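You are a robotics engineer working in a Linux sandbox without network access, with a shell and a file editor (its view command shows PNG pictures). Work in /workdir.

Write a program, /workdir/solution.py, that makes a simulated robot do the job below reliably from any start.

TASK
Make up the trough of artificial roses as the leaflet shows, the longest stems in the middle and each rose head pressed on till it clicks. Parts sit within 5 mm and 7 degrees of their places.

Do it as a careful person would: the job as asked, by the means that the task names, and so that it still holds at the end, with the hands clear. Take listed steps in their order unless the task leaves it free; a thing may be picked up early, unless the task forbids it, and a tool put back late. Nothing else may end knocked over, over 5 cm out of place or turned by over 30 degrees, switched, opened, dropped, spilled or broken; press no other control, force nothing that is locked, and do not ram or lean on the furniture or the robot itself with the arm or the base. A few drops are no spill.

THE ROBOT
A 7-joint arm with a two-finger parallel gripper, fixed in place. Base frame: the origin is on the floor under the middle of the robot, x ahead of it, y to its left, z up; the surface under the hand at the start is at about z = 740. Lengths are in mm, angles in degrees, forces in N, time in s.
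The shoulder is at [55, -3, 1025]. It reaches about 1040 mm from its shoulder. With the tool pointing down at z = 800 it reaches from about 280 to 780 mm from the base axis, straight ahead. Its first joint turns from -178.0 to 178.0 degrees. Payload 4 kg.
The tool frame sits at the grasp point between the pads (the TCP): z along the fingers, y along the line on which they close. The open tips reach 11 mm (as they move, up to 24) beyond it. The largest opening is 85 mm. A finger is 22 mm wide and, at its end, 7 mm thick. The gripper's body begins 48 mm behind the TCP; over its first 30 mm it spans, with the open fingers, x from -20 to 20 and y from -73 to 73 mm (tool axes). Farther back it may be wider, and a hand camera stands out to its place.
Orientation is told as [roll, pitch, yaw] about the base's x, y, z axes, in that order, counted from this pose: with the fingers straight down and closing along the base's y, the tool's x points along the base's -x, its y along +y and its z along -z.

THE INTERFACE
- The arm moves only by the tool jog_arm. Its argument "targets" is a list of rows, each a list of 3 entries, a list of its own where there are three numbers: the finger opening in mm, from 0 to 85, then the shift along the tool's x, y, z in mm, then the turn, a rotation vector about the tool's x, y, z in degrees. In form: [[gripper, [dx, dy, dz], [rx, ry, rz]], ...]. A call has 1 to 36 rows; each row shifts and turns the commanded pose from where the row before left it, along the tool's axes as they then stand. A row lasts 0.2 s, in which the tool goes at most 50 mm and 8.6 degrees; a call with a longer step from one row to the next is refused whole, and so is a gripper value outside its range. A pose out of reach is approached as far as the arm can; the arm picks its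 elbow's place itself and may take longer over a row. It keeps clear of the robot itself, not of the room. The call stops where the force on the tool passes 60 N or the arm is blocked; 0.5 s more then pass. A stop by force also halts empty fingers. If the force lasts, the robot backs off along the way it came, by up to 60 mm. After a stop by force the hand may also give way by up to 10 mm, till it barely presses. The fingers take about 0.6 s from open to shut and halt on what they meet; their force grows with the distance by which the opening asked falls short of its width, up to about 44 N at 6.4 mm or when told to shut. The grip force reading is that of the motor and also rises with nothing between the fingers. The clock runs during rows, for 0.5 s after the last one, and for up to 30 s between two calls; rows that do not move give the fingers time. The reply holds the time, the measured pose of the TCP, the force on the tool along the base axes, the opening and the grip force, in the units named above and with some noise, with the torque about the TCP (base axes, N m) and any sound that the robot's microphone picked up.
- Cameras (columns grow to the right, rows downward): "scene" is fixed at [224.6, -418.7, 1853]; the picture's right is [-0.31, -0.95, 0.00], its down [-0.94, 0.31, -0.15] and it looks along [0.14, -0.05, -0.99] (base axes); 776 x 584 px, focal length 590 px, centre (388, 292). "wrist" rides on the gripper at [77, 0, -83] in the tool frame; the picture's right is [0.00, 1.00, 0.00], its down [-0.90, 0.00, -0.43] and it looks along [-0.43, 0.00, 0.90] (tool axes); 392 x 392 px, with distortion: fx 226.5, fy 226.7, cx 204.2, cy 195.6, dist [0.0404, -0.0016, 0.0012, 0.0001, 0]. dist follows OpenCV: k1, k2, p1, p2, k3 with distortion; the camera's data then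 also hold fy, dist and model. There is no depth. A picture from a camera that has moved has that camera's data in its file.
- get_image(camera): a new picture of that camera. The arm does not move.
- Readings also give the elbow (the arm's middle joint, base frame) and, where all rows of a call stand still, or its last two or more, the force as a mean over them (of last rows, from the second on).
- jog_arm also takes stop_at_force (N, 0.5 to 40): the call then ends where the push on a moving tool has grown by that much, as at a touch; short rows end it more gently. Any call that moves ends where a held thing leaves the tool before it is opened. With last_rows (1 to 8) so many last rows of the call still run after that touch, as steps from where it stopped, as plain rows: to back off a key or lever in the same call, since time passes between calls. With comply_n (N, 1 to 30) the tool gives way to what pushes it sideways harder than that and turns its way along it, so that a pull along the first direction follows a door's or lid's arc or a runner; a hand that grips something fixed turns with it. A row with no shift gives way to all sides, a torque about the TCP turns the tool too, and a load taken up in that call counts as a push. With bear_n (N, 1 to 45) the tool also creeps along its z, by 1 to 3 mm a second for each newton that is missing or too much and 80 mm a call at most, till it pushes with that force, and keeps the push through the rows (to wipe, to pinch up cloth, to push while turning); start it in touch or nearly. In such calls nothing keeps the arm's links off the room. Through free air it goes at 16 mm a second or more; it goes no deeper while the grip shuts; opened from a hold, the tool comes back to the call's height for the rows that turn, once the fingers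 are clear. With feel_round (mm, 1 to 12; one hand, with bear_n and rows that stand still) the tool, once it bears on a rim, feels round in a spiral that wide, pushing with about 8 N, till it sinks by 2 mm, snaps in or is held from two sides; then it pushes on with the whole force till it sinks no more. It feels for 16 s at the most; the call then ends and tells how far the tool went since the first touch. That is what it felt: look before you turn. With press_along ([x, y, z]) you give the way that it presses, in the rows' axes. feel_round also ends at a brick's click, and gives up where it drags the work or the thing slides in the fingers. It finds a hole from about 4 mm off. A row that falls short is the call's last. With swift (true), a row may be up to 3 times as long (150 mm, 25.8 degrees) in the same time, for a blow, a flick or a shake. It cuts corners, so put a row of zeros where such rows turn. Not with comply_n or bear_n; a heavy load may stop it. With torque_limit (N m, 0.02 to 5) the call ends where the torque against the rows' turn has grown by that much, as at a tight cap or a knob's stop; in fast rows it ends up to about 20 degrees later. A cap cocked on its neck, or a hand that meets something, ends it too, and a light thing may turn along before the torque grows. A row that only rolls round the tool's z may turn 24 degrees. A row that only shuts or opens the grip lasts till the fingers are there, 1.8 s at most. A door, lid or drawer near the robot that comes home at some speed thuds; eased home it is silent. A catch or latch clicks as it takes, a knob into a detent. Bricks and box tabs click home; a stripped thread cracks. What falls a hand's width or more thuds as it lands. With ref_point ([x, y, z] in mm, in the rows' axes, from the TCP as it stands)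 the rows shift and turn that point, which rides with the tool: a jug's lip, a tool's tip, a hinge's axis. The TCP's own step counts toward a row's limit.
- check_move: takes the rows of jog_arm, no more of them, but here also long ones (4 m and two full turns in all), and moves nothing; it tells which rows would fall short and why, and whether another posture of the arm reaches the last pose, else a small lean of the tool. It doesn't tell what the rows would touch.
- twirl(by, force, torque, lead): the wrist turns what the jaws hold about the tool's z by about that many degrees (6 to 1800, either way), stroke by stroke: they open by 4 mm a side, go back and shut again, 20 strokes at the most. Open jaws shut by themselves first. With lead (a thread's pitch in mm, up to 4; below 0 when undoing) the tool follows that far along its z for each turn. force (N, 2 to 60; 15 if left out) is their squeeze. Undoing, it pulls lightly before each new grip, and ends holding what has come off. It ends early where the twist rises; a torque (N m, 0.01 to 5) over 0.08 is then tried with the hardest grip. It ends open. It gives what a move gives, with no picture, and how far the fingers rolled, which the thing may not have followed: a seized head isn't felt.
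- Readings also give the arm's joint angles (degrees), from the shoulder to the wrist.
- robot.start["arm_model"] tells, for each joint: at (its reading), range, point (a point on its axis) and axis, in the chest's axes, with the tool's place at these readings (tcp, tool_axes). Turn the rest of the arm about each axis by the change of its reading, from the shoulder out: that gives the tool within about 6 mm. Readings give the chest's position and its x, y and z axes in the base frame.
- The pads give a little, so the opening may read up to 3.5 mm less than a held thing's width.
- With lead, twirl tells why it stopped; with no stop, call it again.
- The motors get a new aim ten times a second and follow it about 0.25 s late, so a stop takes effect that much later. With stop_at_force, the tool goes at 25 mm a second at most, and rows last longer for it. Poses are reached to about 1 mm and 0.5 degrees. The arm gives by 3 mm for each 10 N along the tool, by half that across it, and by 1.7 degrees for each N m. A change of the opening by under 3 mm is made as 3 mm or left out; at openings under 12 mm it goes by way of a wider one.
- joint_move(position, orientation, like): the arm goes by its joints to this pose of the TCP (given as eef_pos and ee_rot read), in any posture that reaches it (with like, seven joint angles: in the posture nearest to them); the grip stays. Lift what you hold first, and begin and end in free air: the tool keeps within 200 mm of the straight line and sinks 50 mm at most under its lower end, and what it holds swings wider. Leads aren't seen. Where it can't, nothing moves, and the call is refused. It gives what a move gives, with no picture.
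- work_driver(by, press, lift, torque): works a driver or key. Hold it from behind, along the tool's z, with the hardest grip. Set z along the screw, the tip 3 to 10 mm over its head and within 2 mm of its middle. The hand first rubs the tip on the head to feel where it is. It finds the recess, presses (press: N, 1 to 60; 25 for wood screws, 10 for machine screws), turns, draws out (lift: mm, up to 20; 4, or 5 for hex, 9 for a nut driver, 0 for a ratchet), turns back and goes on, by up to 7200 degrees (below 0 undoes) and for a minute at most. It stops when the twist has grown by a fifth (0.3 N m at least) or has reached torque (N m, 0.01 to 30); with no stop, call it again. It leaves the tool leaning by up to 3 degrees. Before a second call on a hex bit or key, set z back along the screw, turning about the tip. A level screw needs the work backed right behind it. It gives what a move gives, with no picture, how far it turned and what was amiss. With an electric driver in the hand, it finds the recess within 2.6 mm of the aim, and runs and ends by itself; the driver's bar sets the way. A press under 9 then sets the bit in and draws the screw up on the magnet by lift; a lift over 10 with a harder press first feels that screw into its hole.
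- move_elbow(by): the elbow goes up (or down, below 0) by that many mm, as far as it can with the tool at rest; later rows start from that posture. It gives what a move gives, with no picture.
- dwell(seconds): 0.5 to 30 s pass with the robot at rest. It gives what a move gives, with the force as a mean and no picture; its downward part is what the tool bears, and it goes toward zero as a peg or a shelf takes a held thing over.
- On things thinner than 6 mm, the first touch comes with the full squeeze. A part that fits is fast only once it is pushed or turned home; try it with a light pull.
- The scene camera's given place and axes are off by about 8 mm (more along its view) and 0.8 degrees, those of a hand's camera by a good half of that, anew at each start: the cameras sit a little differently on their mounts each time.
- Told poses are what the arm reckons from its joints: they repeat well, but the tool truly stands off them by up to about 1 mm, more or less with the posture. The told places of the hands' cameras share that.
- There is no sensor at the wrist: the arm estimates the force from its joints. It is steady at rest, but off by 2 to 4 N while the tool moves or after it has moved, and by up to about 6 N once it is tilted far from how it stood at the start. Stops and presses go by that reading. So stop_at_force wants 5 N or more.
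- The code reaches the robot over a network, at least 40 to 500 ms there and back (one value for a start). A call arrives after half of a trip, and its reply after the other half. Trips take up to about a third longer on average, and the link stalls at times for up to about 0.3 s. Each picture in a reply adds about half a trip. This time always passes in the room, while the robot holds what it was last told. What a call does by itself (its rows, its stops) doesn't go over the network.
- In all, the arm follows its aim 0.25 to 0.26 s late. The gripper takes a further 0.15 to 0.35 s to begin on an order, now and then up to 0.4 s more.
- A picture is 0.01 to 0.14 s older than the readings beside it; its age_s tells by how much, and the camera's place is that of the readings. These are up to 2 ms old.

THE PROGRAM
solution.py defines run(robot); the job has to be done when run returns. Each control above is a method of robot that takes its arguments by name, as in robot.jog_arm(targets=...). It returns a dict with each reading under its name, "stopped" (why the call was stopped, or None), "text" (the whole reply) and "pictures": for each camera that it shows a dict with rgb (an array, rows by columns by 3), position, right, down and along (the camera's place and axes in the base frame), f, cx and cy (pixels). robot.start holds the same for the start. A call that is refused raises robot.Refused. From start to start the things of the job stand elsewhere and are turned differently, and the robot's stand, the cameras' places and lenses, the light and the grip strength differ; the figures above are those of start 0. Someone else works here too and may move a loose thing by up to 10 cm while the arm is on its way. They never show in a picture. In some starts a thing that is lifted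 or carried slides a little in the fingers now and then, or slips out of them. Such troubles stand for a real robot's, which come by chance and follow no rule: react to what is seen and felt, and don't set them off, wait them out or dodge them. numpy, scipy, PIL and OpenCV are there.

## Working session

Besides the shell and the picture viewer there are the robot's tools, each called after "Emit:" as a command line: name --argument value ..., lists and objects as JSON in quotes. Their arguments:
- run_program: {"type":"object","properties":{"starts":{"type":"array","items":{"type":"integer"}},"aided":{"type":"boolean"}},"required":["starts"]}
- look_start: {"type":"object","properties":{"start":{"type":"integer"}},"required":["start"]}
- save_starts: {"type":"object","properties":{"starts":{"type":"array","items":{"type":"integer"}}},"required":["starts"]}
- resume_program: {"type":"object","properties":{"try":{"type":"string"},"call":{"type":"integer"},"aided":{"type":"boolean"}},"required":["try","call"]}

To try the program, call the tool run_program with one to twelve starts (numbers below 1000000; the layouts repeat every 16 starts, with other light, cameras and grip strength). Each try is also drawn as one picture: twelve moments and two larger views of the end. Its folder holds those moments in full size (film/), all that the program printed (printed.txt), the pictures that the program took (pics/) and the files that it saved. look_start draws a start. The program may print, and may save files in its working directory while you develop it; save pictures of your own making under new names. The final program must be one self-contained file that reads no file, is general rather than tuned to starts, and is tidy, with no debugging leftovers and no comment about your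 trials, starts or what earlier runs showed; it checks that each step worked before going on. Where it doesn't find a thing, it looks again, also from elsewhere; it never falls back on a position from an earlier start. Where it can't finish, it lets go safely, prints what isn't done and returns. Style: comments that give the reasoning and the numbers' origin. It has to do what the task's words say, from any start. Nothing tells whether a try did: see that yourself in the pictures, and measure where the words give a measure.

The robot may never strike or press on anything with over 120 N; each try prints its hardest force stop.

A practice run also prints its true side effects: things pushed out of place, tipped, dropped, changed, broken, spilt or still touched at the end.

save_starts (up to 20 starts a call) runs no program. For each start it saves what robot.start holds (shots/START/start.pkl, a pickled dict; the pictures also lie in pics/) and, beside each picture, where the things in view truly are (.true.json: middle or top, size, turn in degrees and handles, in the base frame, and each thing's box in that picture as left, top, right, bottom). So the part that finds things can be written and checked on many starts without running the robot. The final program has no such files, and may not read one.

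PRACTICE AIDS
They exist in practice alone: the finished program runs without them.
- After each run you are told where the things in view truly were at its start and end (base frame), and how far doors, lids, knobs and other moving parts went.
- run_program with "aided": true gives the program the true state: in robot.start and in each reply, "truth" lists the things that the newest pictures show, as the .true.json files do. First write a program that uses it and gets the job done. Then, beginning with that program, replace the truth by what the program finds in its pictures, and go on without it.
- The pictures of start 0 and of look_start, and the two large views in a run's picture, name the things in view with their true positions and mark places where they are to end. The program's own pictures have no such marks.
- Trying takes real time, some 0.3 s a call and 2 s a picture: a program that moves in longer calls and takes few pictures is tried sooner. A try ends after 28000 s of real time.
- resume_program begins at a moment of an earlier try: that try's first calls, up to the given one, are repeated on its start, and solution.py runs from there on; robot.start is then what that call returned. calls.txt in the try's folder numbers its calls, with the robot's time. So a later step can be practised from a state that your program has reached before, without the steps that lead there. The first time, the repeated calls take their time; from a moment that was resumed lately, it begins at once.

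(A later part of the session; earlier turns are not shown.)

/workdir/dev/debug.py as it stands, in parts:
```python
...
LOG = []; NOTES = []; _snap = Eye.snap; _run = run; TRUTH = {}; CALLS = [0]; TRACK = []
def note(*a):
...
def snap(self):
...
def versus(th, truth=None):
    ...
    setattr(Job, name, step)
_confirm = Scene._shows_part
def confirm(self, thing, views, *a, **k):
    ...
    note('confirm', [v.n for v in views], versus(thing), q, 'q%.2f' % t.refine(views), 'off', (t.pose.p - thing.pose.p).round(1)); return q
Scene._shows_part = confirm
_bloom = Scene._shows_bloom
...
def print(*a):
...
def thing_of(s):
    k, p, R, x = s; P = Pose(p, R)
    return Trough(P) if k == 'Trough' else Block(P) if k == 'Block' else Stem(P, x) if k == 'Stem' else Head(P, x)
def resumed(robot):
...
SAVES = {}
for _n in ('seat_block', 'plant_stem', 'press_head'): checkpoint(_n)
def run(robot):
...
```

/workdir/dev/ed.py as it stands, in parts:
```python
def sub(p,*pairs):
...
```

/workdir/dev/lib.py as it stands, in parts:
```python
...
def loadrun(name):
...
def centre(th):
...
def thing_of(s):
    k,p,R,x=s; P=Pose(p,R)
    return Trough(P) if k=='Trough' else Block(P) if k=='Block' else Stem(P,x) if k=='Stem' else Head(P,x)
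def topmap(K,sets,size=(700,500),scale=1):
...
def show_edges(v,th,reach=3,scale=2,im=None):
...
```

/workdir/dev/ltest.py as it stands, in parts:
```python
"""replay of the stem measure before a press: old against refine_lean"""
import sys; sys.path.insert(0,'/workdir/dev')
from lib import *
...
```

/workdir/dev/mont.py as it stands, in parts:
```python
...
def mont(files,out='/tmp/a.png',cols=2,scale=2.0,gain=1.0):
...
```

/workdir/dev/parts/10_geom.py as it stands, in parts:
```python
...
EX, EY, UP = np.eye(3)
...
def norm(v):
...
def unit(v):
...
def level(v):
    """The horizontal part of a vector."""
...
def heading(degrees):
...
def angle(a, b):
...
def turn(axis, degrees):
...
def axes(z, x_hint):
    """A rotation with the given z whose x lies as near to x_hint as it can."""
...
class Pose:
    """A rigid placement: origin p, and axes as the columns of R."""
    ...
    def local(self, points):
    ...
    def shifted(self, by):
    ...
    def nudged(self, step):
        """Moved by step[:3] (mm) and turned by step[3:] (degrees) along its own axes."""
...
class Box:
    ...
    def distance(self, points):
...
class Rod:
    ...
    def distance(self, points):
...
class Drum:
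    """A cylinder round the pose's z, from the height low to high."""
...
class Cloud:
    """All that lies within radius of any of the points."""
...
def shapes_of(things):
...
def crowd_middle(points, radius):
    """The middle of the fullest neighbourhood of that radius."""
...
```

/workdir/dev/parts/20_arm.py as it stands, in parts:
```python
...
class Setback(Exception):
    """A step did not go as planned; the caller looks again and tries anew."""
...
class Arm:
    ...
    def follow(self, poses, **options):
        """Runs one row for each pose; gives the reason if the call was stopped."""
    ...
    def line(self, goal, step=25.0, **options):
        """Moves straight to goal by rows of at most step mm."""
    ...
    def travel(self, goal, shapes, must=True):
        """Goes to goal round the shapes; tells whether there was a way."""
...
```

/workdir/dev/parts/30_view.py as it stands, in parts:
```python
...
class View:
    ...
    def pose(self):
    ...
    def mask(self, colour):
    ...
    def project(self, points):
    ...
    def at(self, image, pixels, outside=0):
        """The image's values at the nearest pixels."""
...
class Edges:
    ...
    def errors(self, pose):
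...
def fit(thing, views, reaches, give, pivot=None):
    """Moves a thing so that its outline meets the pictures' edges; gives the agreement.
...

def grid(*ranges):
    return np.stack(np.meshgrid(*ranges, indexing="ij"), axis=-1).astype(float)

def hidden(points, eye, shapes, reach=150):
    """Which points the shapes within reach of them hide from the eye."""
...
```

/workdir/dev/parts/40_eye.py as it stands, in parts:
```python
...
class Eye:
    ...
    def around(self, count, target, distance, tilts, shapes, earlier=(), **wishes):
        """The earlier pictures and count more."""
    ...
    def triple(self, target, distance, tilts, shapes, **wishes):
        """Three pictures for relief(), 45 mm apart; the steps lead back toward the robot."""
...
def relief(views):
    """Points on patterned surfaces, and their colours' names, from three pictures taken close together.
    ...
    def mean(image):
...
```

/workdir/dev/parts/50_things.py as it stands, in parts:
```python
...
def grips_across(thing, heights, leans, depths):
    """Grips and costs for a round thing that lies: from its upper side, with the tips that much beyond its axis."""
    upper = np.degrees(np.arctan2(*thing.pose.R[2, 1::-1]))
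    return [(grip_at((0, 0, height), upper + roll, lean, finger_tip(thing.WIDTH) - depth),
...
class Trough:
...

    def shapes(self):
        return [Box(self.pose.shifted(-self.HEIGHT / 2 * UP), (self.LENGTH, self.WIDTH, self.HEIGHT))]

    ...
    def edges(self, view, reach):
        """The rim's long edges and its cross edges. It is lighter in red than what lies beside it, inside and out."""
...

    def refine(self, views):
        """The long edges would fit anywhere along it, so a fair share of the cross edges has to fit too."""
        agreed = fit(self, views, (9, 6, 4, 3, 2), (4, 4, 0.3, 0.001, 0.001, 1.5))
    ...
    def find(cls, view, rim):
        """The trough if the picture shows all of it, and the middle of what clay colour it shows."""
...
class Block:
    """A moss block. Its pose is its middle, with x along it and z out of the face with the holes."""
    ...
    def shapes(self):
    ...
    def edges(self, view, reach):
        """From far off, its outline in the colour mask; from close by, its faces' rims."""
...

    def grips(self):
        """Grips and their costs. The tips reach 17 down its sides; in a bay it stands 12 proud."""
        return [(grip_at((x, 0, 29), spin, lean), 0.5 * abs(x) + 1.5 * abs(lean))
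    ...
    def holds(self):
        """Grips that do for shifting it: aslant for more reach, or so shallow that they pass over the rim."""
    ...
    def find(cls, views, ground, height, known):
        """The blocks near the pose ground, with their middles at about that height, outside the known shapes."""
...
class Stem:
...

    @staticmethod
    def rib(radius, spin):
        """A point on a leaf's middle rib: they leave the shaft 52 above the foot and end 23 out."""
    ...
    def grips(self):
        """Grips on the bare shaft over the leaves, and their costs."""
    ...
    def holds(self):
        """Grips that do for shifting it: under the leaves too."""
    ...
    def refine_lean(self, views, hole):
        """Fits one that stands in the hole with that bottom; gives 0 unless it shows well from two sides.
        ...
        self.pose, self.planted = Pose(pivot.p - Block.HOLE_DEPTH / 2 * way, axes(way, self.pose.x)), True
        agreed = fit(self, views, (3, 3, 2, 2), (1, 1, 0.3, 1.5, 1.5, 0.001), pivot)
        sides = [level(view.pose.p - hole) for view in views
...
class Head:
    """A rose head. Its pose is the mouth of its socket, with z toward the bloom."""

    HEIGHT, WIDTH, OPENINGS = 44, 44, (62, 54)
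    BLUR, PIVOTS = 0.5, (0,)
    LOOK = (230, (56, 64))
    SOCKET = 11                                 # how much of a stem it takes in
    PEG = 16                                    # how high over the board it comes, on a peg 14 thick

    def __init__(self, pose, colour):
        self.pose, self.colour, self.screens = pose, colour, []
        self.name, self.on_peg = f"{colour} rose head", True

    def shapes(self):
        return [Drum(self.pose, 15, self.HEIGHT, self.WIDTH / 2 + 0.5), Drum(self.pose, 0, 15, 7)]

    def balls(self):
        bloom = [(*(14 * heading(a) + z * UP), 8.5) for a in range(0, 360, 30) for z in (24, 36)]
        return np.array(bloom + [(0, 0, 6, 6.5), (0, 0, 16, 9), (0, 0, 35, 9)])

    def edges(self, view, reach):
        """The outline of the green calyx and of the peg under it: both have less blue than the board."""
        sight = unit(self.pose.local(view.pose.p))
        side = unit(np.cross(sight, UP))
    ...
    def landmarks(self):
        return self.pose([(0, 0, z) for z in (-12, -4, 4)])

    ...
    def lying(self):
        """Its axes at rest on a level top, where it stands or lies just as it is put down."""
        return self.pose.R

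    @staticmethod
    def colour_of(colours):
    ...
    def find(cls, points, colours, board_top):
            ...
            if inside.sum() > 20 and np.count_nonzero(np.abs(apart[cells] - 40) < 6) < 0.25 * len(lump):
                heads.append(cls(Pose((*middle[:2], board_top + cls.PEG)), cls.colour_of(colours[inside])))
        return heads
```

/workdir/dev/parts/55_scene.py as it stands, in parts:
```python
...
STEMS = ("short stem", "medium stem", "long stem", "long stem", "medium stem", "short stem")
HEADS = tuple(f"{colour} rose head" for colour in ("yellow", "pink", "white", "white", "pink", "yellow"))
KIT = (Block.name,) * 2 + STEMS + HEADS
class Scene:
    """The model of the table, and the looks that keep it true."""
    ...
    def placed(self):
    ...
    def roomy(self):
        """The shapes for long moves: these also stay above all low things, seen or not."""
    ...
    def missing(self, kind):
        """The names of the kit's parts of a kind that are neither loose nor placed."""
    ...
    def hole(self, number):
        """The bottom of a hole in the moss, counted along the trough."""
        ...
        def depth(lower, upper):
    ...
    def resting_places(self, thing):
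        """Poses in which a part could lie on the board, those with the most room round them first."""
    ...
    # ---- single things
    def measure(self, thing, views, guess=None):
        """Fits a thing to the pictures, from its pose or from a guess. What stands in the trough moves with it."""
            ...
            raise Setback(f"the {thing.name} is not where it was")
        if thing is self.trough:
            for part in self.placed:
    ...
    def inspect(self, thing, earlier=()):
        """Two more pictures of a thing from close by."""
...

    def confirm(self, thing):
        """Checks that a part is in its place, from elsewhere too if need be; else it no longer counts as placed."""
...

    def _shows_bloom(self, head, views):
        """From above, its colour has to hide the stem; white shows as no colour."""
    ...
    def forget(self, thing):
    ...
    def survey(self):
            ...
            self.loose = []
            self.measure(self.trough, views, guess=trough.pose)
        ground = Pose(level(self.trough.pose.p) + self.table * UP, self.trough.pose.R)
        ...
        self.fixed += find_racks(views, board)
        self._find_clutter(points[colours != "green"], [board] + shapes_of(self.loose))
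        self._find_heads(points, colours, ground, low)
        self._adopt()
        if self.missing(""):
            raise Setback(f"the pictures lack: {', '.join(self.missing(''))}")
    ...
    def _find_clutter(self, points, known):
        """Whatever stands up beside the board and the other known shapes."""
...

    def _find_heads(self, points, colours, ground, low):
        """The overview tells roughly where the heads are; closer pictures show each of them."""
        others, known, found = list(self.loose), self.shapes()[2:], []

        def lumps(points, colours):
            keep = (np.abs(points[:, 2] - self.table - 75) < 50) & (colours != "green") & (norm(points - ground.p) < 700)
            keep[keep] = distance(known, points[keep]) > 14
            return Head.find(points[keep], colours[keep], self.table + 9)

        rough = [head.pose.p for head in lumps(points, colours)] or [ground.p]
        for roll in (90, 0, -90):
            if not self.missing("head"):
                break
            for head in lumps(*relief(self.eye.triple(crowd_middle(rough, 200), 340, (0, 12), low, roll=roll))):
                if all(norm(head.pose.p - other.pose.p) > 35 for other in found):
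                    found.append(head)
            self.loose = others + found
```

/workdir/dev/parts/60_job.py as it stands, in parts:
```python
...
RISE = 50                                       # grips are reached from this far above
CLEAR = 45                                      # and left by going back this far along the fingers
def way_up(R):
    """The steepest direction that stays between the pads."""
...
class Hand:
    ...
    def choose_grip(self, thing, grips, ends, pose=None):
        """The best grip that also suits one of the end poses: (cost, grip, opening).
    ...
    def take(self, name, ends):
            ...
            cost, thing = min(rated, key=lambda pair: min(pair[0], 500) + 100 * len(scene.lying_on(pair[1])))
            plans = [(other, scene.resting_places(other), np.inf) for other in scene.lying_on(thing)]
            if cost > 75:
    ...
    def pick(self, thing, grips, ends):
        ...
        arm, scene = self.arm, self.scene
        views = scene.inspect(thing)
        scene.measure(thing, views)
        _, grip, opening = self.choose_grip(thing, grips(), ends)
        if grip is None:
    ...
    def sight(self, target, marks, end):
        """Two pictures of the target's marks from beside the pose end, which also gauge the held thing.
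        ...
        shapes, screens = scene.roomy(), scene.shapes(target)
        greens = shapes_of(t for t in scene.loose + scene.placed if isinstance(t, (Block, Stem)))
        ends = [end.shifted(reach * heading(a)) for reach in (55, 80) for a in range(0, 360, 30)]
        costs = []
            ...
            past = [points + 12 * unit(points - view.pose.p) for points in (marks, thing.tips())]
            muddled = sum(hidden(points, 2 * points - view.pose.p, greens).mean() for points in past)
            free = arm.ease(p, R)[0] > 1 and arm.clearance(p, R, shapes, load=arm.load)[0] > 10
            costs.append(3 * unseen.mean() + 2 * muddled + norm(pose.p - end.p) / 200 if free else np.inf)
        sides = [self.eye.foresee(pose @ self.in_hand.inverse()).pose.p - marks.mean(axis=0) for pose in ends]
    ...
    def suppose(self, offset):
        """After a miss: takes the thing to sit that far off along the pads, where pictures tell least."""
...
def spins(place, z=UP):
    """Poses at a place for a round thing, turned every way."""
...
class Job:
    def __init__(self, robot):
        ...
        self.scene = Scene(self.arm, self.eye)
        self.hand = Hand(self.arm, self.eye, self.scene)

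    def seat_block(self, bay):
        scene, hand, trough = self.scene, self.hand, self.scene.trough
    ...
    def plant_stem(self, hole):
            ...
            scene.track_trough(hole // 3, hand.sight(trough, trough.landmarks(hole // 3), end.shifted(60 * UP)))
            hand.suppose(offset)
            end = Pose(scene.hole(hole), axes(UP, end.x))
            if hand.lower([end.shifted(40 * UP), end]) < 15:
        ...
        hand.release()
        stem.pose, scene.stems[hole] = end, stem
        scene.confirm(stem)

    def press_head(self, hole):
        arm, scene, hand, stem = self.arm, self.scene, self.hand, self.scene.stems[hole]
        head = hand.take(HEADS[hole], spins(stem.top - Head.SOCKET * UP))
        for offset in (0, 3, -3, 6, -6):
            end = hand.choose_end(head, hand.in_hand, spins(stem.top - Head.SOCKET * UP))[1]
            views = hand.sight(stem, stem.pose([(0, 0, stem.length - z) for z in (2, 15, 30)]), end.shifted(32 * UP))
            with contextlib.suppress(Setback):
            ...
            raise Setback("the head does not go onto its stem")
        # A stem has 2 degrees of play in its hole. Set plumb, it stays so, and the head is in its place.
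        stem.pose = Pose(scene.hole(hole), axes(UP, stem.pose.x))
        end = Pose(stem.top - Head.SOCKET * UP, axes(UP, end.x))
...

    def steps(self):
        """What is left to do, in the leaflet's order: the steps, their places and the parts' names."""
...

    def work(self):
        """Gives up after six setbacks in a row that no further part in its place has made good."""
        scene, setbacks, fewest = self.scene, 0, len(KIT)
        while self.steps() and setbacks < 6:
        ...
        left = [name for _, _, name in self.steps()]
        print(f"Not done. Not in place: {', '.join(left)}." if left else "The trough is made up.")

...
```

View /tmp/a.png

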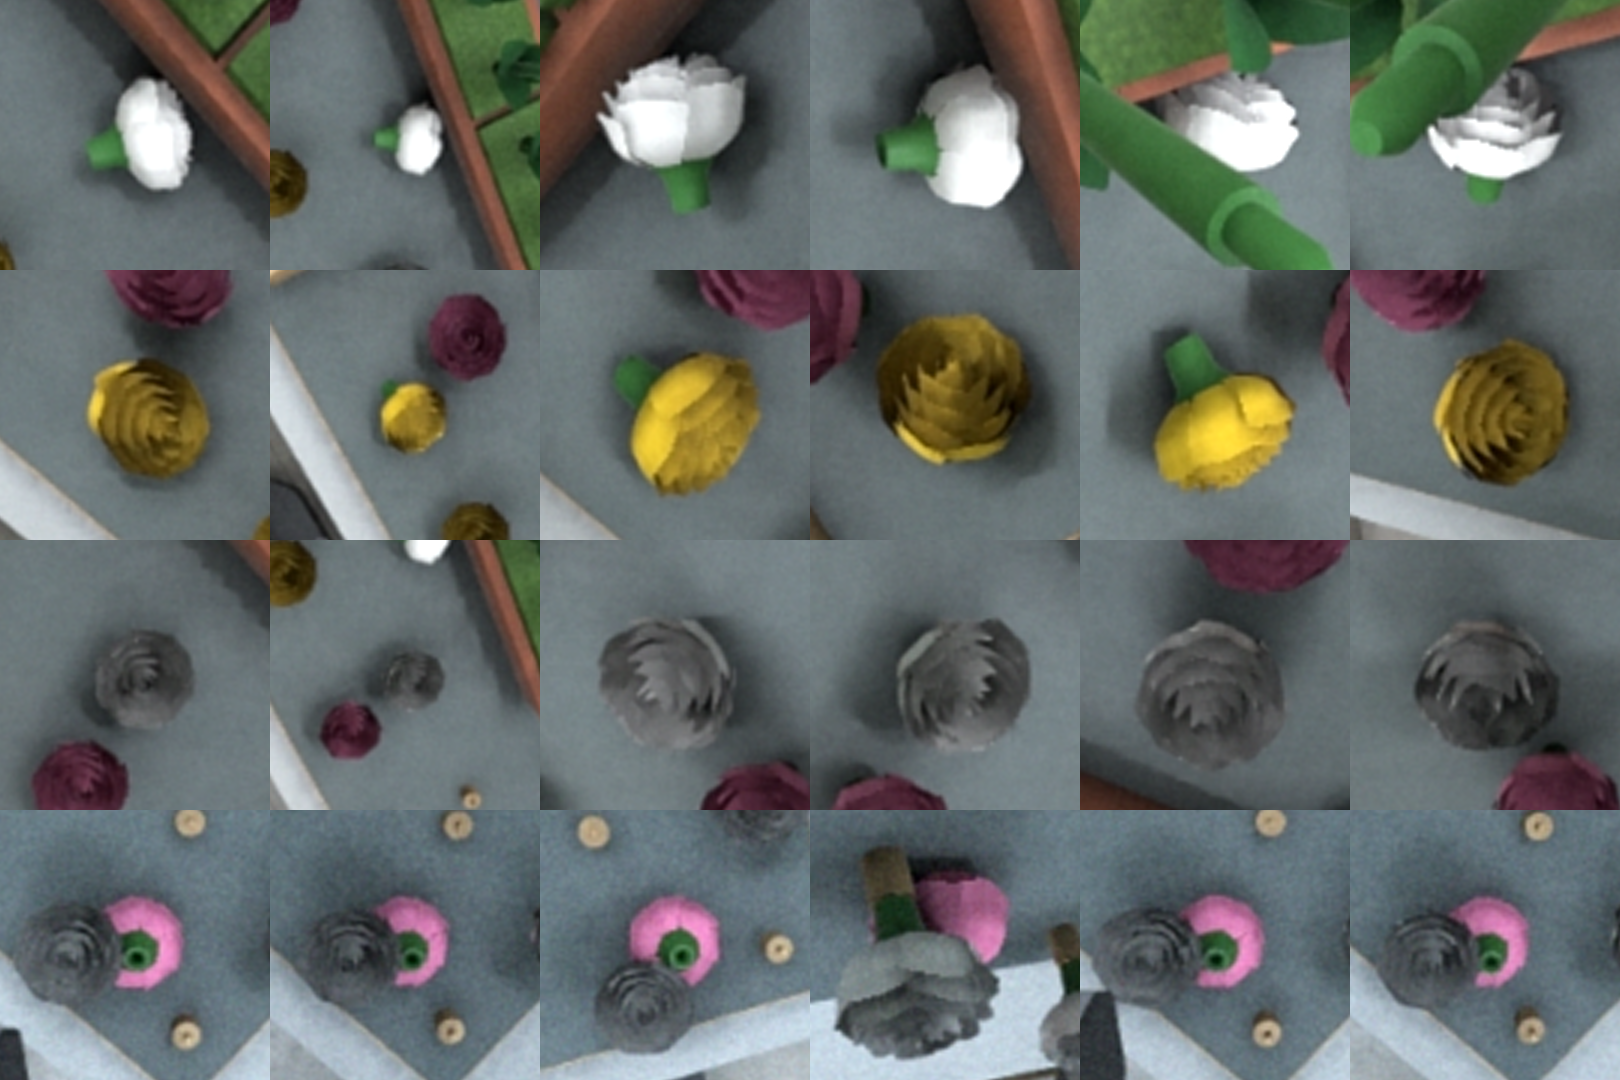

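```bash
cd /workdir && cat > /tmp/a.py <<'E'
import sys; sys.path.insert(0,'/workdir/dev')
from lib import *
ims=[]
for run,trs in (('020_start3',(18,21,24)),('024_start36',(141,157,173,189)),('019_start3',())):
    d,V=loadrun(run)
    if run=='019_start3': trs=[n for n in range(107,170) if all(abs(norm(V[n].pose.p-V[n+k].pose.p)-45)<3 for k in (1,2))][:8]
    for n in trs:
        while not all(abs(norm(V[n].pose.p-V[n+k].pose.p)-45)<3 for k in (1,2)): n+=1
        pts,col=relief(V[n:n+3]); T=[t for t in V[n].truth if 'head' in t['name'] and t['centre'][2]<800]
        tr=[t for l in V for t in l.truth or [] if 'trough' in t['name']][-1]
        keep=(np.abs(pts[:,2]-815)<50)&(col!='green')&(col!='clay'); H=Head.find(pts[keep],col[keep],749)
        out=[]
        for t in T:
            c=np.array(t['centre']); near=keep&(norm(level(pts-c))<22); h=min(H,key=lambda h:norm(level(h.pose.p-c)),default=None)
            out.append(f"{t['name'][:3]} t{t['tilt']} z{c[2]:.0f} n{len(np.unique(np.rint(pts[near]/4),axis=0))} top{np.percentile(pts[near,2],90) if near.any() else 0:.0f} med{np.median(pts[near,2]) if near.any() else 0:.0f} d{norm(level(h.pose.p-c)) if h else -1:.0f}{h.colour[0] if h else ''}")
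        print(run,n,round(V[n].pose.p[2]),' | '.join(out))
E
python3 /tmp/a.py; grep PRINT runs/024_start36/notes.txt
```

```text
020_start3 18 1100 yel t0 z771 n84 top789 med782 d6y | pin t0 z771 n79 top788 med784 d46y | whi t90 z771 n83 top793 med787 d4w | whi t0 z771 n0 top0 med0 d58p | pin t0 z771 n131 top791 med783 d2p | yel t57 z766 n152 top790 med780 d14y
020_start3 21 1093 yel t0 z771 n65 top791 med784 d2y | pin t0 z771 n6 top783 med778 d54y | whi t90 z771 n147 top794 med782 d16w | whi t0 z771 n73 top801 med788 d60p | pin t0 z771 n72 top792 med783 d3p | yel t57 z766 n121 top792 med785 d10y
020_start3 24 1250 yel t0 z771 n66 top791 med787 d4y | pin t0 z771 n105 top798 med780 d52y | whi t90 z771 n105 top793 med780 d95y | whi t0 z771 n84 top810 med788 d63p | pin t0 z771 n98 top801 med779 d4p | yel t57 z766 n139 top789 med782 d8y
024_start36 141 1102 whi t0 z787 n58 top803 med794 d112w | whi t0 z787 n82 top813 med799 d3w | pin t180 z771 n131 top784 med778 d84w
024_start36 157 1100 whi t0 z787 n62 top809 med802 d33p | whi t0 z787 n77 top811 med799 d4w | pin t180 z771 n150 top801 med779 d6p
024_start36 173 1100 whi t0 z787 n61 top813 med802 d29p | whi t0 z787 n102 top813 med803 d3w | pin t180 z771 n151 top796 med779 d6p
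024_start36 189 1100 whi t0 z787 n49 top802 med791 d111w | whi t0 z787 n68 top811 med800 d2w | pin t180 z771 n139 top786 med777 d82w
019_start3 112 1203 yel t57 z766 n138 top795 med785 d81p | pin t0 z787 n104 top811 med799 d2p | whi t0 z787 n25 top801 med786 d84p | whi t0 z787 n58 top813 med801 d71p | pin t0 z787 n30 top805 med802 d13p | yel t0 z787 n105 top808 med797 d2y
019_start3 115 1228 yel t57 z766 n154 top794 med781 d106y | pin t0 z787 n0 top0 med0 d74y | whi t0 z787 n99 top812 med806 d162y | whi t0 z787 n0 top0 med0 d111y | pin t0 z787 n0 top0 med0 d179y | yel t0 z787 n166 top811 med801 d3y
019_start3 118 1228 yel t57 z766 n0 top0 med0 d-1 | pin t0 z787 n0 top0 med0 d-1 | whi t0 z787 n0 top0 med0 d-1 | whi t0 z787 n0 top0 med0 d-1 | pin t0 z787 n0 top0 med0 d-1 | yel t0 z787 n0 top0 med0 d-1
019_start3 126 1203 yel t57 z766 n134 top792 med782 d82p | pin t0 z787 n95 top808 med799 d4p | whi t0 z787 n29 top803 med794 d88p | whi t0 z787 n59 top816 med802 d67p | pin t0 z787 n30 top804 med801 d18p | yel t0 z787 n106 top808 med798 d2y
019_start3 129 1229 yel t57 z766 n148 top794 med782 d104y | pin t0 z787 n0 top0 med0 d75y | whi t0 z787 n105 top808 med798 d160y | whi t0 z787 n0 top0 med0 d110y | pin t0 z787 n0 top0 med0 d176y | yel t0 z787 n170 top813 med800 d0y
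019_start3 132 1229 yel t57 z766 n0 top0 med0 d472w | pin t0 z787 n0 top0 med0 d518w | whi t0 z787 n0 top0 med0 d471w | whi t0 z787 n0 top0 med0 d525w | pin t0 z787 n0 top0 med0 d542w | yel t0 z787 n0 top0 med0 d443w
019_start3 140 1204 yel t57 z766 n130 top794 med781 d67w | pin t0 z787 n99 top811 med798 d5p | whi t0 z787 n19 top801 med796 d83p | whi t0 z787 n62 top815 med803 d10w | pin t0 z787 n31 top805 med793 d8p | yel t0 z787 n100 top805 med796 d5y
019_start3 143 1229 yel t57 z766 n163 top795 med780 d108y | pin t0 z787 n0 top0 med0 d76y | whi t0 z787 n95 top812 med800 d164y | whi t0 z787 n0 top0 med0 d114y | pin t0 z787 n0 top0 med0 d180y | yel t0 z787 n138 top813 med800 d4y
[513|p125] PRINT Setback: the head does not click.
[572|p145] PRINT Setback: the pink rose head is not where it was.
[621|p161] PRINT Setback: the pink rose head is not where it was.
[669|p177] PRINT Setback: the pink rose head is not where it was.
[732|p199] PRINT Setback: the pink rose head is not where it was.
[783|p215] PRINT Setback: the pink rose head is not where it was.
[786|p215] PRINT Not done. Not in place: pink rose head, white rose head, white rose head.
```

```bash
cd /workdir && cat > /tmp/e.py <<'E'
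import sys; sys.path.insert(0,'/workdir/dev')
from ed import sub
sub('parts/50_things.py',
(('''    HEIGHT, WIDTH, OPENINGS = 44, 44, (62, 54)''','''    def shapes(self):
        return [Drum(self.pose, 15'''),
'''    HEIGHT, WIDTH, OPENINGS = 44, 44, (62, 54)
    BLUR, PIVOTS = 0.5, (0,)
    SOCKET = 11                                 # how much of a stem it takes in
    # How it may rest, by its tilt and the mouth's height over the ground: on its peg, which is 14
    # thick, or else on the calyx, on both calyx and bloom, on the bloom's side, or upside down.
    RESTS = ((0, 16), (0, 0), (57, 5.5), (90, 22), (180, 44))

    def __init__(self, pose, colour, ground):
        self.pose, self.colour, self.ground, self.screens = pose, colour, ground, []
        self.on_peg = pose.p[2] > ground + 8

    @property
    def name(self):
        return f"{self.colour} rose head"

    @property
    def LOOK(self):
        return 230, (56, 64) if self.pose.z[2] > 0.9 else (25, 40, 55)

'''),
(('''    def refine(self, views):
        return fit(self, views, (8, 6, 4, 3, 2), (8, 8, 0.001''','''    def grips(self):
        """Grips and their costs. The lean lets'''),
'''    def search(self, views, rests):
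        """Moves it by up to 20 mm and lets it rest in one of these ways, so that calyx and bloom show best."""
        calyx = grid((-3, 0, 3), (-3, 0, 3), (2, 6, 10, 14)).reshape(-1, 3)
        bloom = np.array([15 * heading(a) + z * UP for a in range(0, 360, 45) for z in (27, 36)])
        middles = level(self.pose((0, 0, 30))) + grid(*[np.arange(-20, 21, 2)] * 2, [self.ground]).reshape(-1, 1, 3)
        # From outside, white petals are as light as the table.
        petals = [view.mask(self.colour) if self.colour != "white" else view.rgb.min(axis=2) > 0.8 for view in views]
        found = []
        for tilt, height in rests:
            for yaw in range(0, 360, 10) if tilt % 180 else [0]:
                R = turn(UP, yaw) @ turn(EY, tilt)
                origins = middles + height * UP - level(30 * R[:, 2])
                pose, scores = Pose(origins[len(origins) // 2, 0], R), -norm(middles - middles.mean(axis=0))[:, 0] / 3
                for view, coloured in zip(views, petals):
                    def shown(mask, points):
                        return view.at(mask, view.project(origins + points @ R.T)).sum(axis=1)

                    seen = calyx[~hidden(pose(calyx), view.pose.p, self.screens + [Drum(pose, 20, 44, 19)])]
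                    side = unit(np.cross(pose.local(view.pose.p), UP))
                    beside = np.array([z * UP + s * side for z in (2, 6, 10) for s in (-9.5, 9.5)])
                    scores += 1.5 * shown(view.mask("green"), seen) - 0.5 * len(seen) - 6 * shown(view.mask("green"), beside)
                    scores += shown(coloured, bloom) / 2
                found.append((scores.max(), Pose(origins[scores.argmax(), 0], R), (tilt, height) == self.RESTS[0]))
        _, self.pose, self.on_peg = max(found, key=lambda entry: entry[0])

    def refine(self, views):
        """Fits it to the pictures: on its peg if it was there, or else however it may have come to rest."""
        start = self.pose
        for rests in [self.RESTS[:1]] * self.on_peg + [self.RESTS]:
            self.pose = start
            self.search(views, rests)
            give = (8, 8, 0.001, 0.001, 0.001, 10 if abs(self.pose.z[2]) < 0.9 else 0.001)
            agreed = fit(self, views, (4, 3, 3, 2), give, Pose(self.pose((0, 0, 8))))
            if agreed > 0.55:
                break
        return agreed

'''),
('''        return self.pose([(0, 0, z) for z in (-12, -4, 4)])''','''        return self.pose([(0, 0, z - 12 * self.on_peg) for z in (0, 8, 16)])'''),
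('''        """Its axes at rest on a level top, where it stands or lies just as it is put down."""
        return self.pose.R
''','''        """Its axes at rest on a level top: just as it is, unless that is upside down."""
        return self.pose.R if self.pose.z[2] > -0.9 else axes(EX, UP)
'''),
('''    upper = np.degrees(np.arctan2(*thing.pose.R[2, 1::-1]))''','''    upper = np.degrees(np.arctan2(*thing.pose.R[2, 1::-1])) if thing.pose.z[2] > -0.9 else 0'''),
('''heads.append(cls(Pose((*middle[:2], board_top + cls.PEG)), cls.colour_of(colours[inside])))''',
 '''heads.append(cls(Pose((*middle[:2], board_top + 16)), cls.colour_of(colours[inside]), board_top))'''))
E
cat dev/ed.py; python3 /tmp/e.py
sed -i 's/Head(P,x)/Head(P,x,749.0)/' dev/lib.py; sed -i 's/Head(P, x)/Head(P, x, 749.0)/' dev/debug.py
cat > dev/htest.py <<'E'
"""replay of the head measures"""
import sys; sys.path.insert(0,'/workdir/dev')
from lib import *
import time
for run in sys.argv[1:]:
    d,V=loadrun(run); out=[]
    for k,f in enumerate(d['fits']):
        if 'before' not in f or f['before'][0][0]!='Head': continue
        b=thing_of(f['before'][0]); sc=[thing_of(s) for s in f['scene']]
        b.screens=shapes_of([t for t in sc if norm(t.pose.p-b.pose.p)>0.01])
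        vs=[V[n] for n in f['views']]; c0=centre(b); q=b.refine(vs)
        T=min([t for v in vs for t in v.truth if 'head' in t['name']],key=lambda t:norm(c0-t['centre']))
        a=thing_of(f['after'][0]) if 'after' in f else None
        e=norm(centre(b)-T['centre']); e0=norm(centre(a)-T['centre']) if a else -1
        if e>1.8 or q<0.7 or e0>1.8 or not a: out.append(f"{k}:{b.colour[0]} q{q:.2f} e{e:.1f}/{e0:.1f} from{norm(c0-T['centre']):.0f} t{angle(b.pose.z,UP):.0f}/{T['tilt']}")
    print(run[-2:],' | '.join(out))
E
time python3 dev/htest.py $(ls runs | grep "024_")
```

```text
def sub(p,*pairs):
    p='/workdir/dev/'+p; s=open(p).read()
    for a,b in pairs:
        if isinstance(a,tuple):
            i=s.index(a[0]); j=s.index(a[1],i) if a[1] else len(s); s=s[:i]+b+s[j:]
        else:
            assert s.count(a)==1,(p,a,s.count(a)); s=s.replace(a,b)
    open(p,'w').write(s)Traceback (most recent call last):
  File "/workdir/dev/htest.py", line 11, in <module>
    vs=[V[n] for n in f['views']]; c0=centre(b); q=b.refine(vs)
                                                   ~~~~~~~~^^^^
  File "/workdir/dev/parts/50_things.py", line 541, in refine
    for rests in [self.RESTS[:1]] * self.on_peg + [self.RESTS]:
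                 ~~~~~~~~~~~~~~~~~^~~~~~~~~~~~~
TypeError: can't multiply sequence by non-int of type 'numpy.bool'

real	0m0.656s
user	0m0.694s
sys	0m0.149s
```

```bash
cd /workdir && python3 - <<'E'
import sys; sys.path.insert(0,'/workdir/dev')
from ed import sub
sub('parts/50_things.py',('''[self.RESTS[:1]] * self.on_peg + [self.RESTS]:''','''[self.RESTS[:1], self.RESTS] if self.on_peg else [self.RESTS]:'''))
E
time python3 dev/htest.py $(ls runs | grep "024_")
```

```text
32 53:y q0.69 e0.7/1.5 from4 t0/0 | 83:w q0.89 e0.5/-1.0 from13 t0/0
33 
34 
35 93:w q0.69 e0.7/0.8 from1 t0/0
36 85:p q0.53 e15.6/-1.0 from17 t90/180 | 88:p q0.47 e15.0/-1.0 from16 t90/180 | 91:p q0.53 e14.8/-1.0 from16 t90/180 | 94:p q0.44 e3.2/-1.0 from21 t180/180 | 97:p q0.59 e15.6/-1.0 from16 t90/180
37 81:y q0.89 e1.6/2.0 from2 t0/0 | 93:p q1.00 e1.8/2.2 from5 t0/0 | 94:p q0.89 e1.8/2.2 from2 t0/0 | 105:w q0.84 e1.4/1.8 from4 t0/0 | 106:w q0.79 e1.3/1.8 from2 t0/0
38 
39 58:y q0.67 e0.5/0.5 from1 t0/0 | 77:w q0.69 e1.0/1.0 from0 t0/0 | 83:w q0.64 e0.5/0.5 from1 t0/0
40 
41 
42 59:y q0.55 e0.2/0.3 from3 t0/0 | 71:p q0.48 e6.7/6.6 from1 t0/0 | 72:p q0.62 e1.2/-1.0 from7 t0/0
44 
real	0m19.883s
user	0m19.133s
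sys	0m1.057s
```

```bash
cd /workdir && cat > /tmp/a.py <<'E'
import sys; sys.path.insert(0,'/workdir/dev')
from lib import *
ims=[]
for run,ks in (('024_start42',(59,71)),('024_start39',(83,)),('024_start36',(85,94))):
    d,V=loadrun(run)
    for k in ks:
        f=d['fits'][k]; b=thing_of(f['before'][0]); sc=[thing_of(s) for s in f['scene']]
        b.screens=shapes_of([t for t in sc if norm(t.pose.p-b.pose.p)>0.01])
        vs=[V[n] for n in f['views']]; q=b.refine(vs)
        for v in vs[:2]:
            im=show_edges(v,b,2,4); c=np.clip(v.project(b.pose((0,0,10))),41,392-41)*4; x,y=int(c[0]),int(c[1])
            im=im[y-164:y+164,x-164:x+164].copy(); cv2.putText(im,f'{run[-2:]} {k}',(3,14),0,0.5,(0,255,255)); ims.append(im)
mont(ims,cols=5,scale=1)
E
python3 /tmp/a.py
```

```text
(no output)
```

View /tmp/a.png

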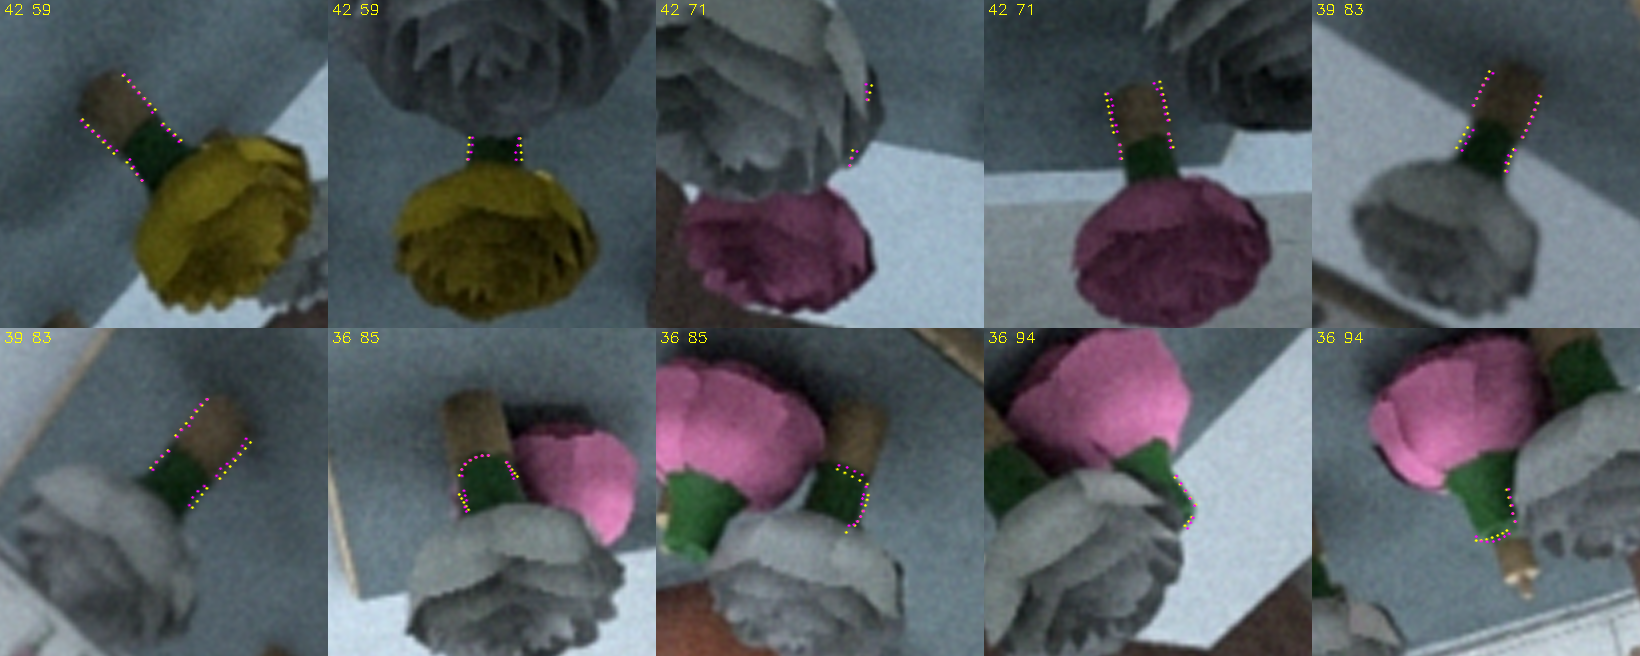

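```bash
cd /workdir && cat > /tmp/e.py <<'E'
import sys; sys.path.insert(0,'/workdir/dev')
from ed import sub
sub('parts/30_view.py',
('''def grid(*ranges):''','''def seen_from_two_sides(thing, views, least):
    """Whether pictures from two sides of a round thing each show that many of its edge points; one gives no depth."""
    sides = [np.cross(view.pose.p - thing.pose.p, thing.pose.z) for view in views
             if np.count_nonzero(np.abs(thing.edges(view, 2)[0].errors(thing.pose)) < 1.3) >= least]
    return any(20 < angle(a, b) < 160 for a, b in itertools.combinations(sides, 2))


def grid(*ranges):'''))
sub('parts/50_things.py',
(('''        agreed = fit(self, views, (3, 3, 2, 2), (1, 1, 0.3''','''    @staticmethod
    def traces'''),'''        return fit(self, views, (3, 3, 2, 2), (1, 1, 0.3, 1.5, 1.5, 0.001), pivot) * seen_from_two_sides(self, views, 10)

'''),
('''        bloom = np.array([15 * heading(a) + z * UP for a in range(0, 360, 45) for z in (27, 36)])
''','''        peg = grid((-3, 3), (-3, 3), (-4, -8, -12)).reshape(-1, 3)
'''),
('''        petals = [view.mask(self.colour) if self.colour != "white" else view.rgb.min(axis=2) > 0.8 for view in views]
''','''        petals = [view.mask("pink") | view.mask("yellow") | (view.rgb.min(axis=2) > 0.8) for view in views]
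'''),
('''                    scores += shown(coloured, bloom) / 2
                found.append((scores.max(), Pose(origins[scores.argmax(), 0], R), (tilt, height) == self.RESTS[0]))
''','''                    scores += shown(coloured, self.BLOOM) / 2 + on_peg * shown(view.mask("wood"), peg)
                found.append((scores.max(), Pose(origins[scores.argmax(), 0], R), on_peg))
'''),
('''        for tilt, height in rests:
''','''        for tilt, height in rests:
            on_peg = (tilt, height) == self.RESTS[0]
'''),
('''    RESTS = ((0, 16), (0, 0), (57, 5.5), (90, 22), (180, 44))
''','''    RESTS = ((0, 16), (0, 0), (57, 5.5), (90, 22), (180, 44))
    BLOOM = np.array([15 * heading(a) + z * UP for a in range(0, 360, 45) for z in (27, 36)])
'''),
('''give, Pose(self.pose((0, 0, 8))))
            if agreed > 0.55:
''','''give, Pose(self.pose((0, 0, 8)))) * seen_from_two_sides(self, views, 6)
            if agreed > 0.5:
'''),
(('''    @staticmethod
    def colour_of(colours):''',None),'''    def tell_colour(self, views):
        shares = {colour: np.mean([view.at(view.mask(colour), view.project(self.pose(self.BLOOM))) for view in views])
                  for colour in ("pink", "yellow")}
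        self.colour = max(shares, key=shares.get) if max(shares.values()) > 0.4 else "white"

    @classmethod
    def find(cls, points, colours, board_top):
        """Heads on their pegs, among relief points that nothing else explains: lumps that stand alone."""
        heads = []
        for middle, size in lumps(points, 45):
            apart = norm(level(points - middle))
            inside = colours[(apart < 20) & (np.abs(points[:, 2] - middle[2]) < 25)]
            alone = len(thinned(points[np.abs(apart - 40) < 6])) < 0.25 * size
            # Half of a bloom's points lie 50 over the board on a peg, but only 33 without.
            if len(inside) > 20 and alone and middle[2] > board_top + 41:
                colour = next((name for name in ("pink", "yellow") if np.mean(inside == name) > 0.3), "white")
                heads.append(cls(Pose((*middle[:2], board_top + cls.RESTS[0][1])), colour, board_top))
        return heads


def thinned(points):
    """One point for each cell of 4 mm."""
    return points[np.unique(np.rint(points / 4), axis=0, return_index=True)[1]]


def lumps(points, least):
    """The middles and the sizes, in cells, of crowds of points as wide as a bloom; the densest first."""
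    spots = thinned(points)
    while len(spots):
        crowd = cKDTree(spots).query_ball_point(spots, 26, return_length=True)
        if crowd.max() < least:
            return
        middle = densest = spots[crowd.argmax()]
        for _ in range(4):
            lump = spots[norm(spots - middle) < 34]
            middle = np.r_[cv2.minEnclosingCircle(np.float32(lump[:, :2]))[0], np.median(lump[:, 2])]
        yield middle, len(lump)
        spots = spots[(norm(level(spots - middle)) > 34) & (norm(spots - densest) > 5)]
'''))
sub('parts/55_scene.py',
(('''    def measure(self, thing, views, guess=None):''','''        if thing is self.trough:'''),
'''    def measure(self, thing, views, guesses=()):
        """Fits a thing to the pictures, from its pose or a better guess. What stands in the trough moves with it."""
        before, screens, fits = thing.pose, self.shapes(thing), []
        for start in (before, *guesses):
            trial = copy.copy(thing)
            trial.pose, trial.screens = start, screens
            fits.append((trial.refine(views), trial))
        agreed, best = max(fits, key=lambda entry: entry[0])
        if agreed < 0.5:
            raise Setback(f"the {thing.name} is not where it was")
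        vars(thing).update(vars(best))
'''),
(('''    def confirm(self, thing):''','''    def _shows_bloom'''),
'''    def locate(self, thing, views=()):
        """Measures a loose part, from more sides if need be; gives the pictures."""
        for _ in range(3):
            views = self.inspect(thing, views)
            with contextlib.suppress(Setback):
                self.measure(thing, views)
                return views
        raise Setback(f"the {thing.name} is not where it was")

    def measure_lean(self, hole, views=()):
        """Measures how the stem in a hole leans, in these pictures or with more; tells whether it is there."""
        stem = self.stems[hole]
        for attempt in range(3):
            if attempt or not views:
                views = self.inspect(stem, views)
            with contextlib.suppress(Setback):
                self.measure(self.trough, views)
            trial = copy.copy(stem)
            trial.screens = self.shapes(stem)
            if trial.refine_lean(views, self.hole(hole)) > 0.55:
                stem.pose = trial.pose
                return
        raise Setback(f"the {stem.name} does not show in its place")

    def confirm(self, thing):
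        """Checks that a block or head is in its place, from elsewhere too if need be; else it no longer counts as placed."""
        views = []
        for _ in range(2):
            if self._shows_bloom(thing, views) if isinstance(thing, Head) else self._shows_block(thing, views):
                return
        self.forget(thing)
        raise Setback(f"the {thing.name} does not show in its place")

    def _shows_block(self, block, views):
        views[:] = self.inspect(block, views)
        with contextlib.suppress(Setback):
            self.measure(self.trough, views)
        trial = copy.copy(block)
        trial.screens = self.shapes(block)
        return trial.refine(views) > 0.45 and norm(trial.pose.p - block.pose.p) < 3.5 and angle(trial.pose.z, UP) < 6

'''),
('''in these pictures or with more; tells whether it is there."""''','''in these pictures or with more."""'''),
('''            self.measure(self.trough, views, guess=trough.pose)''',
'''            # Roses may hide its ends.
            self.measure(self.trough, views, [trough.pose.shifted(along * trough.pose.x) for along in range(-30, 31, 15)])'''),
('''        self._find_clutter(points[colours != "green"], [board] + shapes_of(self.loose))
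        self._find_heads(points, colours, ground, low)
''','''        self._find_clutter(points[colours != "green"], [board] + shapes_of(self.loose))
        self._find_heads(points, colours, ground, low)
        self._find_clutter(points[colours != "green"], [board] + shapes_of(self.loose))
'''),
(('''    def _find_heads(self, points, colours, ground, low):''',None),
'''    def _find_heads(self, points, colours, ground, low):
        """The overview tells roughly where the heads are; closer pictures show each of them."""
        def unexplained(points, colours, known):
            keep = (np.abs(points[:, 2] - self.table - 70) < 55) & (colours != "green") & (norm(points - ground.p) < 700)
            keep[keep] = distance(known, points[keep]) > 14
            return points[keep], colours[keep]

        known = self.shapes()[2:]
        rough = [middle for middle, _ in lumps(unexplained(points, colours, known)[0], 45)] or [ground.p]
        for roll in (90, 0, -90):
            if not self.missing("head"):
                return
            more = relief(self.eye.triple(crowd_middle(rough, 200), 340, (0, 12), low, roll=roll))
            points, colours = np.vstack([points, more[0]]), np.r_[colours, more[1]]
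            for head in Head.find(*unexplained(*more, known), self.table + 9):
                if distance(shapes_of(self.loose) + known, head.pose((0, 0, 30))) > 12 and head.name in self.missing("head"):
                    self.loose.append(head)
        # Heads that have fallen, or touch each other, take a look from all round.
        tried = self.fixed[2:] + [Cloud(np.vstack([points[points[:, 2] > self.table + 130], ground.p + 300 * UP]), 50)]
        for _ in range(6):
            left = unexplained(points, colours, tried + shapes_of([self.trough] + self.loose + self.placed))[0]
            middle, _ = next(lumps(left, 30), (None, 0))
            if middle is None or not self.missing("head"):
                return
            floor = self.table + 9 * (self.board.distance(level(middle) + self.board.pose.p[2] * UP) < 0)
            head = Head(Pose(level(middle) + floor * UP), "white", floor)
            try:
                views = self.eye.around(2, middle, 230, (25, 40), self.roomy(), screens=self.shapes())
                head.tell_colour(self.locate(head, views))
                self.loose.append(head)
            except Setback:
                tried.append(Cloud([middle], 20))
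'''))
sub('parts/60_job.py',
('''        views = scene.inspect(thing)
        scene.measure(thing, views)
''','''        views = scene.locate(thing)
'''),
('''            plans = [(other, scene.resting_places(other), np.inf)''','''            if isinstance(thing, Head) and thing.pose.z[2] < -0.9:      # it is turned over toward its x
                thing.pose = min(spins(thing.pose.p, -UP), key=lambda pose: self.choose_grip(thing, thing.holds(), [pose], pose)[0])
            plans = [(other, scene.resting_places(other), np.inf)'''),
('''        greens = shapes_of(t for t in scene.loose + scene.placed if isinstance(t, (Block, Stem)))
''','''        greens = shapes_of(t for t in scene.loose + scene.placed if isinstance(t, (Block, Stem)) and t is not target)
        greens += target.shapes()[1:]           # a stem's leaves
'''),
('''hidden(points, 2 * points - view.pose.p, greens).mean()''','''hidden(points, 2 * points - view.pose.p, greens, 300).mean()'''),
('''3 * unseen.mean() + 2 * muddled''','''3 * unseen.mean() + 3 * muddled'''),
('''        stem.pose, scene.stems[hole] = end, stem
        scene.confirm(stem)
''','''        stem.pose, scene.stems[hole] = end, stem
        try:
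            scene.measure_lean(hole)
        except Setback:
            scene.forget(stem)
            raise
'''),
(('''            views = hand.sight(stem, stem.pose(''','''            hand.suppose(offset)
            end = Pose(stem.top'''),
'''            marks = stem.pose([6 * heading(a) + (stem.length - z) * UP for a in range(0, 360, 90) for z in (4, 20)])
            scene.measure_lean(hole, hand.sight(stem, marks, end.shifted(32 * UP)))
'''),
('''for offset in (0, 3, -3, 6, -6):''','''for offset in (0, 3, -3, 5, -5):'''),
('''        # A stem has 2 degrees of play in its hole. Set plumb, it stays so, and the head is in its place.
''','''        # A stem has 2 degrees of play in its hole. It is set plumb, so that the push runs along it.
'''),
(('''    def steps(self):''','''    def work(self):'''),
'''    def set_plumb(self, hole):
        """A jolt may have swung a rose by up to 6 mm. Then the fingers close round it, without gripping."""
        arm, scene, hand, stem, head = self.arm, self.scene, self.hand, self.scene.stems[hole], self.scene.heads[hole]
        for _ in range(3):
            scene.measure_lean(hole)
            head.pose = stem.pose.nudged((0, 0, stem.length - Head.SOCKET, 0, 0, 0))
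            plumb = Pose(scene.hole(hole) + (stem.length - Head.SOCKET) * UP)
            astray = level(head.pose((0, 0, 30)) - plumb.p)
            if norm(astray) < 3.2:
                break
            grips = [(grip, cost + 2 * min(angle(grip.y, astray), angle(grip.y, -astray))) for grip, cost in head.holds()]
            _, grip, opening = hand.choose_grip(head, grips, [plumb], plumb)
            if grip is None:
                break
            tool = plumb @ grip
            arm.grip(opening)
            arm.travel(tool.shifted(RISE * way_up(tool.R)), scene.roomy())
            self.eye.snap()
            if not arm.line(tool, 5, stop_at_force=7):
                arm.grip(head.WIDTH + 3)
                arm.follow([arm.aim] * 4)
                arm.grip(opening)
            arm.line(tool.shifted(-CLEAR * tool.z), 10)
        self.plumb.add(hole)

    def steps(self):
        """What is left to do, in the leaflet's order: the steps, their places and what they are about."""
        scene, holes = self.scene, (0, 5, 1, 4, 2, 3)
        return ([(self.seat_block, bay, Block.name) for bay in (0, 1) if bay not in scene.blocks]
                + [(self.plant_stem, hole, STEMS[hole]) for hole in holes if hole not in scene.stems]
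                + [(self.press_head, hole, HEADS[hole]) for hole in holes if hole not in scene.heads]
                + [(self.set_plumb, hole, f"the check of rose {hole + 1}") for hole in range(6) if hole not in self.plumb])

'''),
('''        self.hand = Hand(self.arm, self.eye, self.scene)
''','''        self.hand = Hand(self.arm, self.eye, self.scene)
        self.plumb = set()                      # the holes whose finished roses have been checked
'''),
('''self.scene, 0, len(KIT)''','''self.scene, 0, len(self.steps())'''),
('''f"Not done. Not in place: {', '.join(left)}."''','''f"Not done: {', '.join(left)}."'''))
sub('debug.py',
('''_confirm = Scene._shows_part''','''_lean = Scene.measure_lean
def lean(self, hole, views=()):
    n = len(LOG); stem = self.stems[hole]
    try: _lean(self, hole, views)
    finally:
        top = stem.pose((0, 0, stem.length + 11))
        note('lean', hole, [v.n for v in views], '+%d' % (len(LOG) - n), versus(stem), 'off', level(top - self.hole(hole)).round(1)[:2],
             [(np.subtract(t['centre'], top)).round(1)[:2].tolist() for t in LOG[-1]['truth'] or [] if 'head' in t['name'] and norm(np.subtract(t['centre'], top)) < 15])
Scene.measure_lean = lean
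_confirm = Scene._shows_block'''),
('Scene._shows_part = confirm','Scene._shows_block = confirm'),
("('seat_block', 'plant_stem', 'press_head')","('seat_block', 'plant_stem', 'press_head', 'set_plumb')"))
E
python3 /tmp/e.py; sed -n 118,150p dev/parts/10_geom.py;  time python3 dev/htest.py $(ls runs | grep "024_")
```

```text
class Cloud:
    """All that lies within radius of any of the points."""

    def __init__(self, points, radius):
        self.points, self.tree, self.radius = points, cKDTree(points), radius

    def distance(self, points):
        """Exact up to 120, which is all that matters; beyond, it tells no more than the truth."""
        outside = norm(points - points.clip(self.tree.mins, self.tree.maxes))
        return np.minimum(self.tree.query(points, distance_upper_bound=120)[0], outside.clip(120)) - self.radius


class Slab:
    """All that lies under the height z."""

    def __init__(self, z):
        self.z = z

    def distance(self, points):
        return points[..., 2] - self.z


def distance(shapes, points):
    return np.min([shape.distance(points) for shape in shapes], axis=0)


def shapes_of(things):
    return [shape for thing in things for shape in thing.shapes()]


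def crowd_middle(points, radius):
    """The middle of the fullest neighbourhood of that radius."""
    cells = 12.0 * np.unique(np.rint(np.array(points) / 12), axis=0)
32 53:y q0.69 e0.7/1.5 from4 t0/0 | 83:w q0.89 e0.5/-1.0 from13 t0/0
33 
34 
35 93:w q0.69 e0.7/0.8 from1 t0/0
36 85:p q0.53 e15.6/-1.0 from17 t90/180 | 88:p q0.47 e15.0/-1.0 from16 t90/180 | 91:p q0.53 e14.8/-1.0 from16 t90/180 | 94:p q0.44 e3.2/-1.0 from21 t180/180 | 97:p q0.59 e15.6/-1.0 from16 t90/180
37 81:y q0.89 e1.6/2.0 from2 t0/0 | 93:p q1.00 e1.8/2.2 from5 t0/0 | 94:p q0.89 e1.8/2.2 from2 t0/0 | 105:w q0.84 e1.4/1.8 from4 t0/0 | 106:w q0.79 e1.3/1.8 from2 t0/0
38 
39 58:y q0.67 e0.5/0.5 from1 t0/0 | 77:w q0.69 e1.0/1.0 from0 t0/0 | 83:w q0.64 e0.5/0.5 from1 t0/0
40 
41 
42 59:y q0.55 e0.2/0.3 from3 t0/0 | 71:p q0.00 e6.7/6.6 from1 t0/0 | 72:p q0.00 e1.0/-1.0 from7 t0/0
44 
real	0m25.540s
user	0m24.879s
sys	0m1.118s
```

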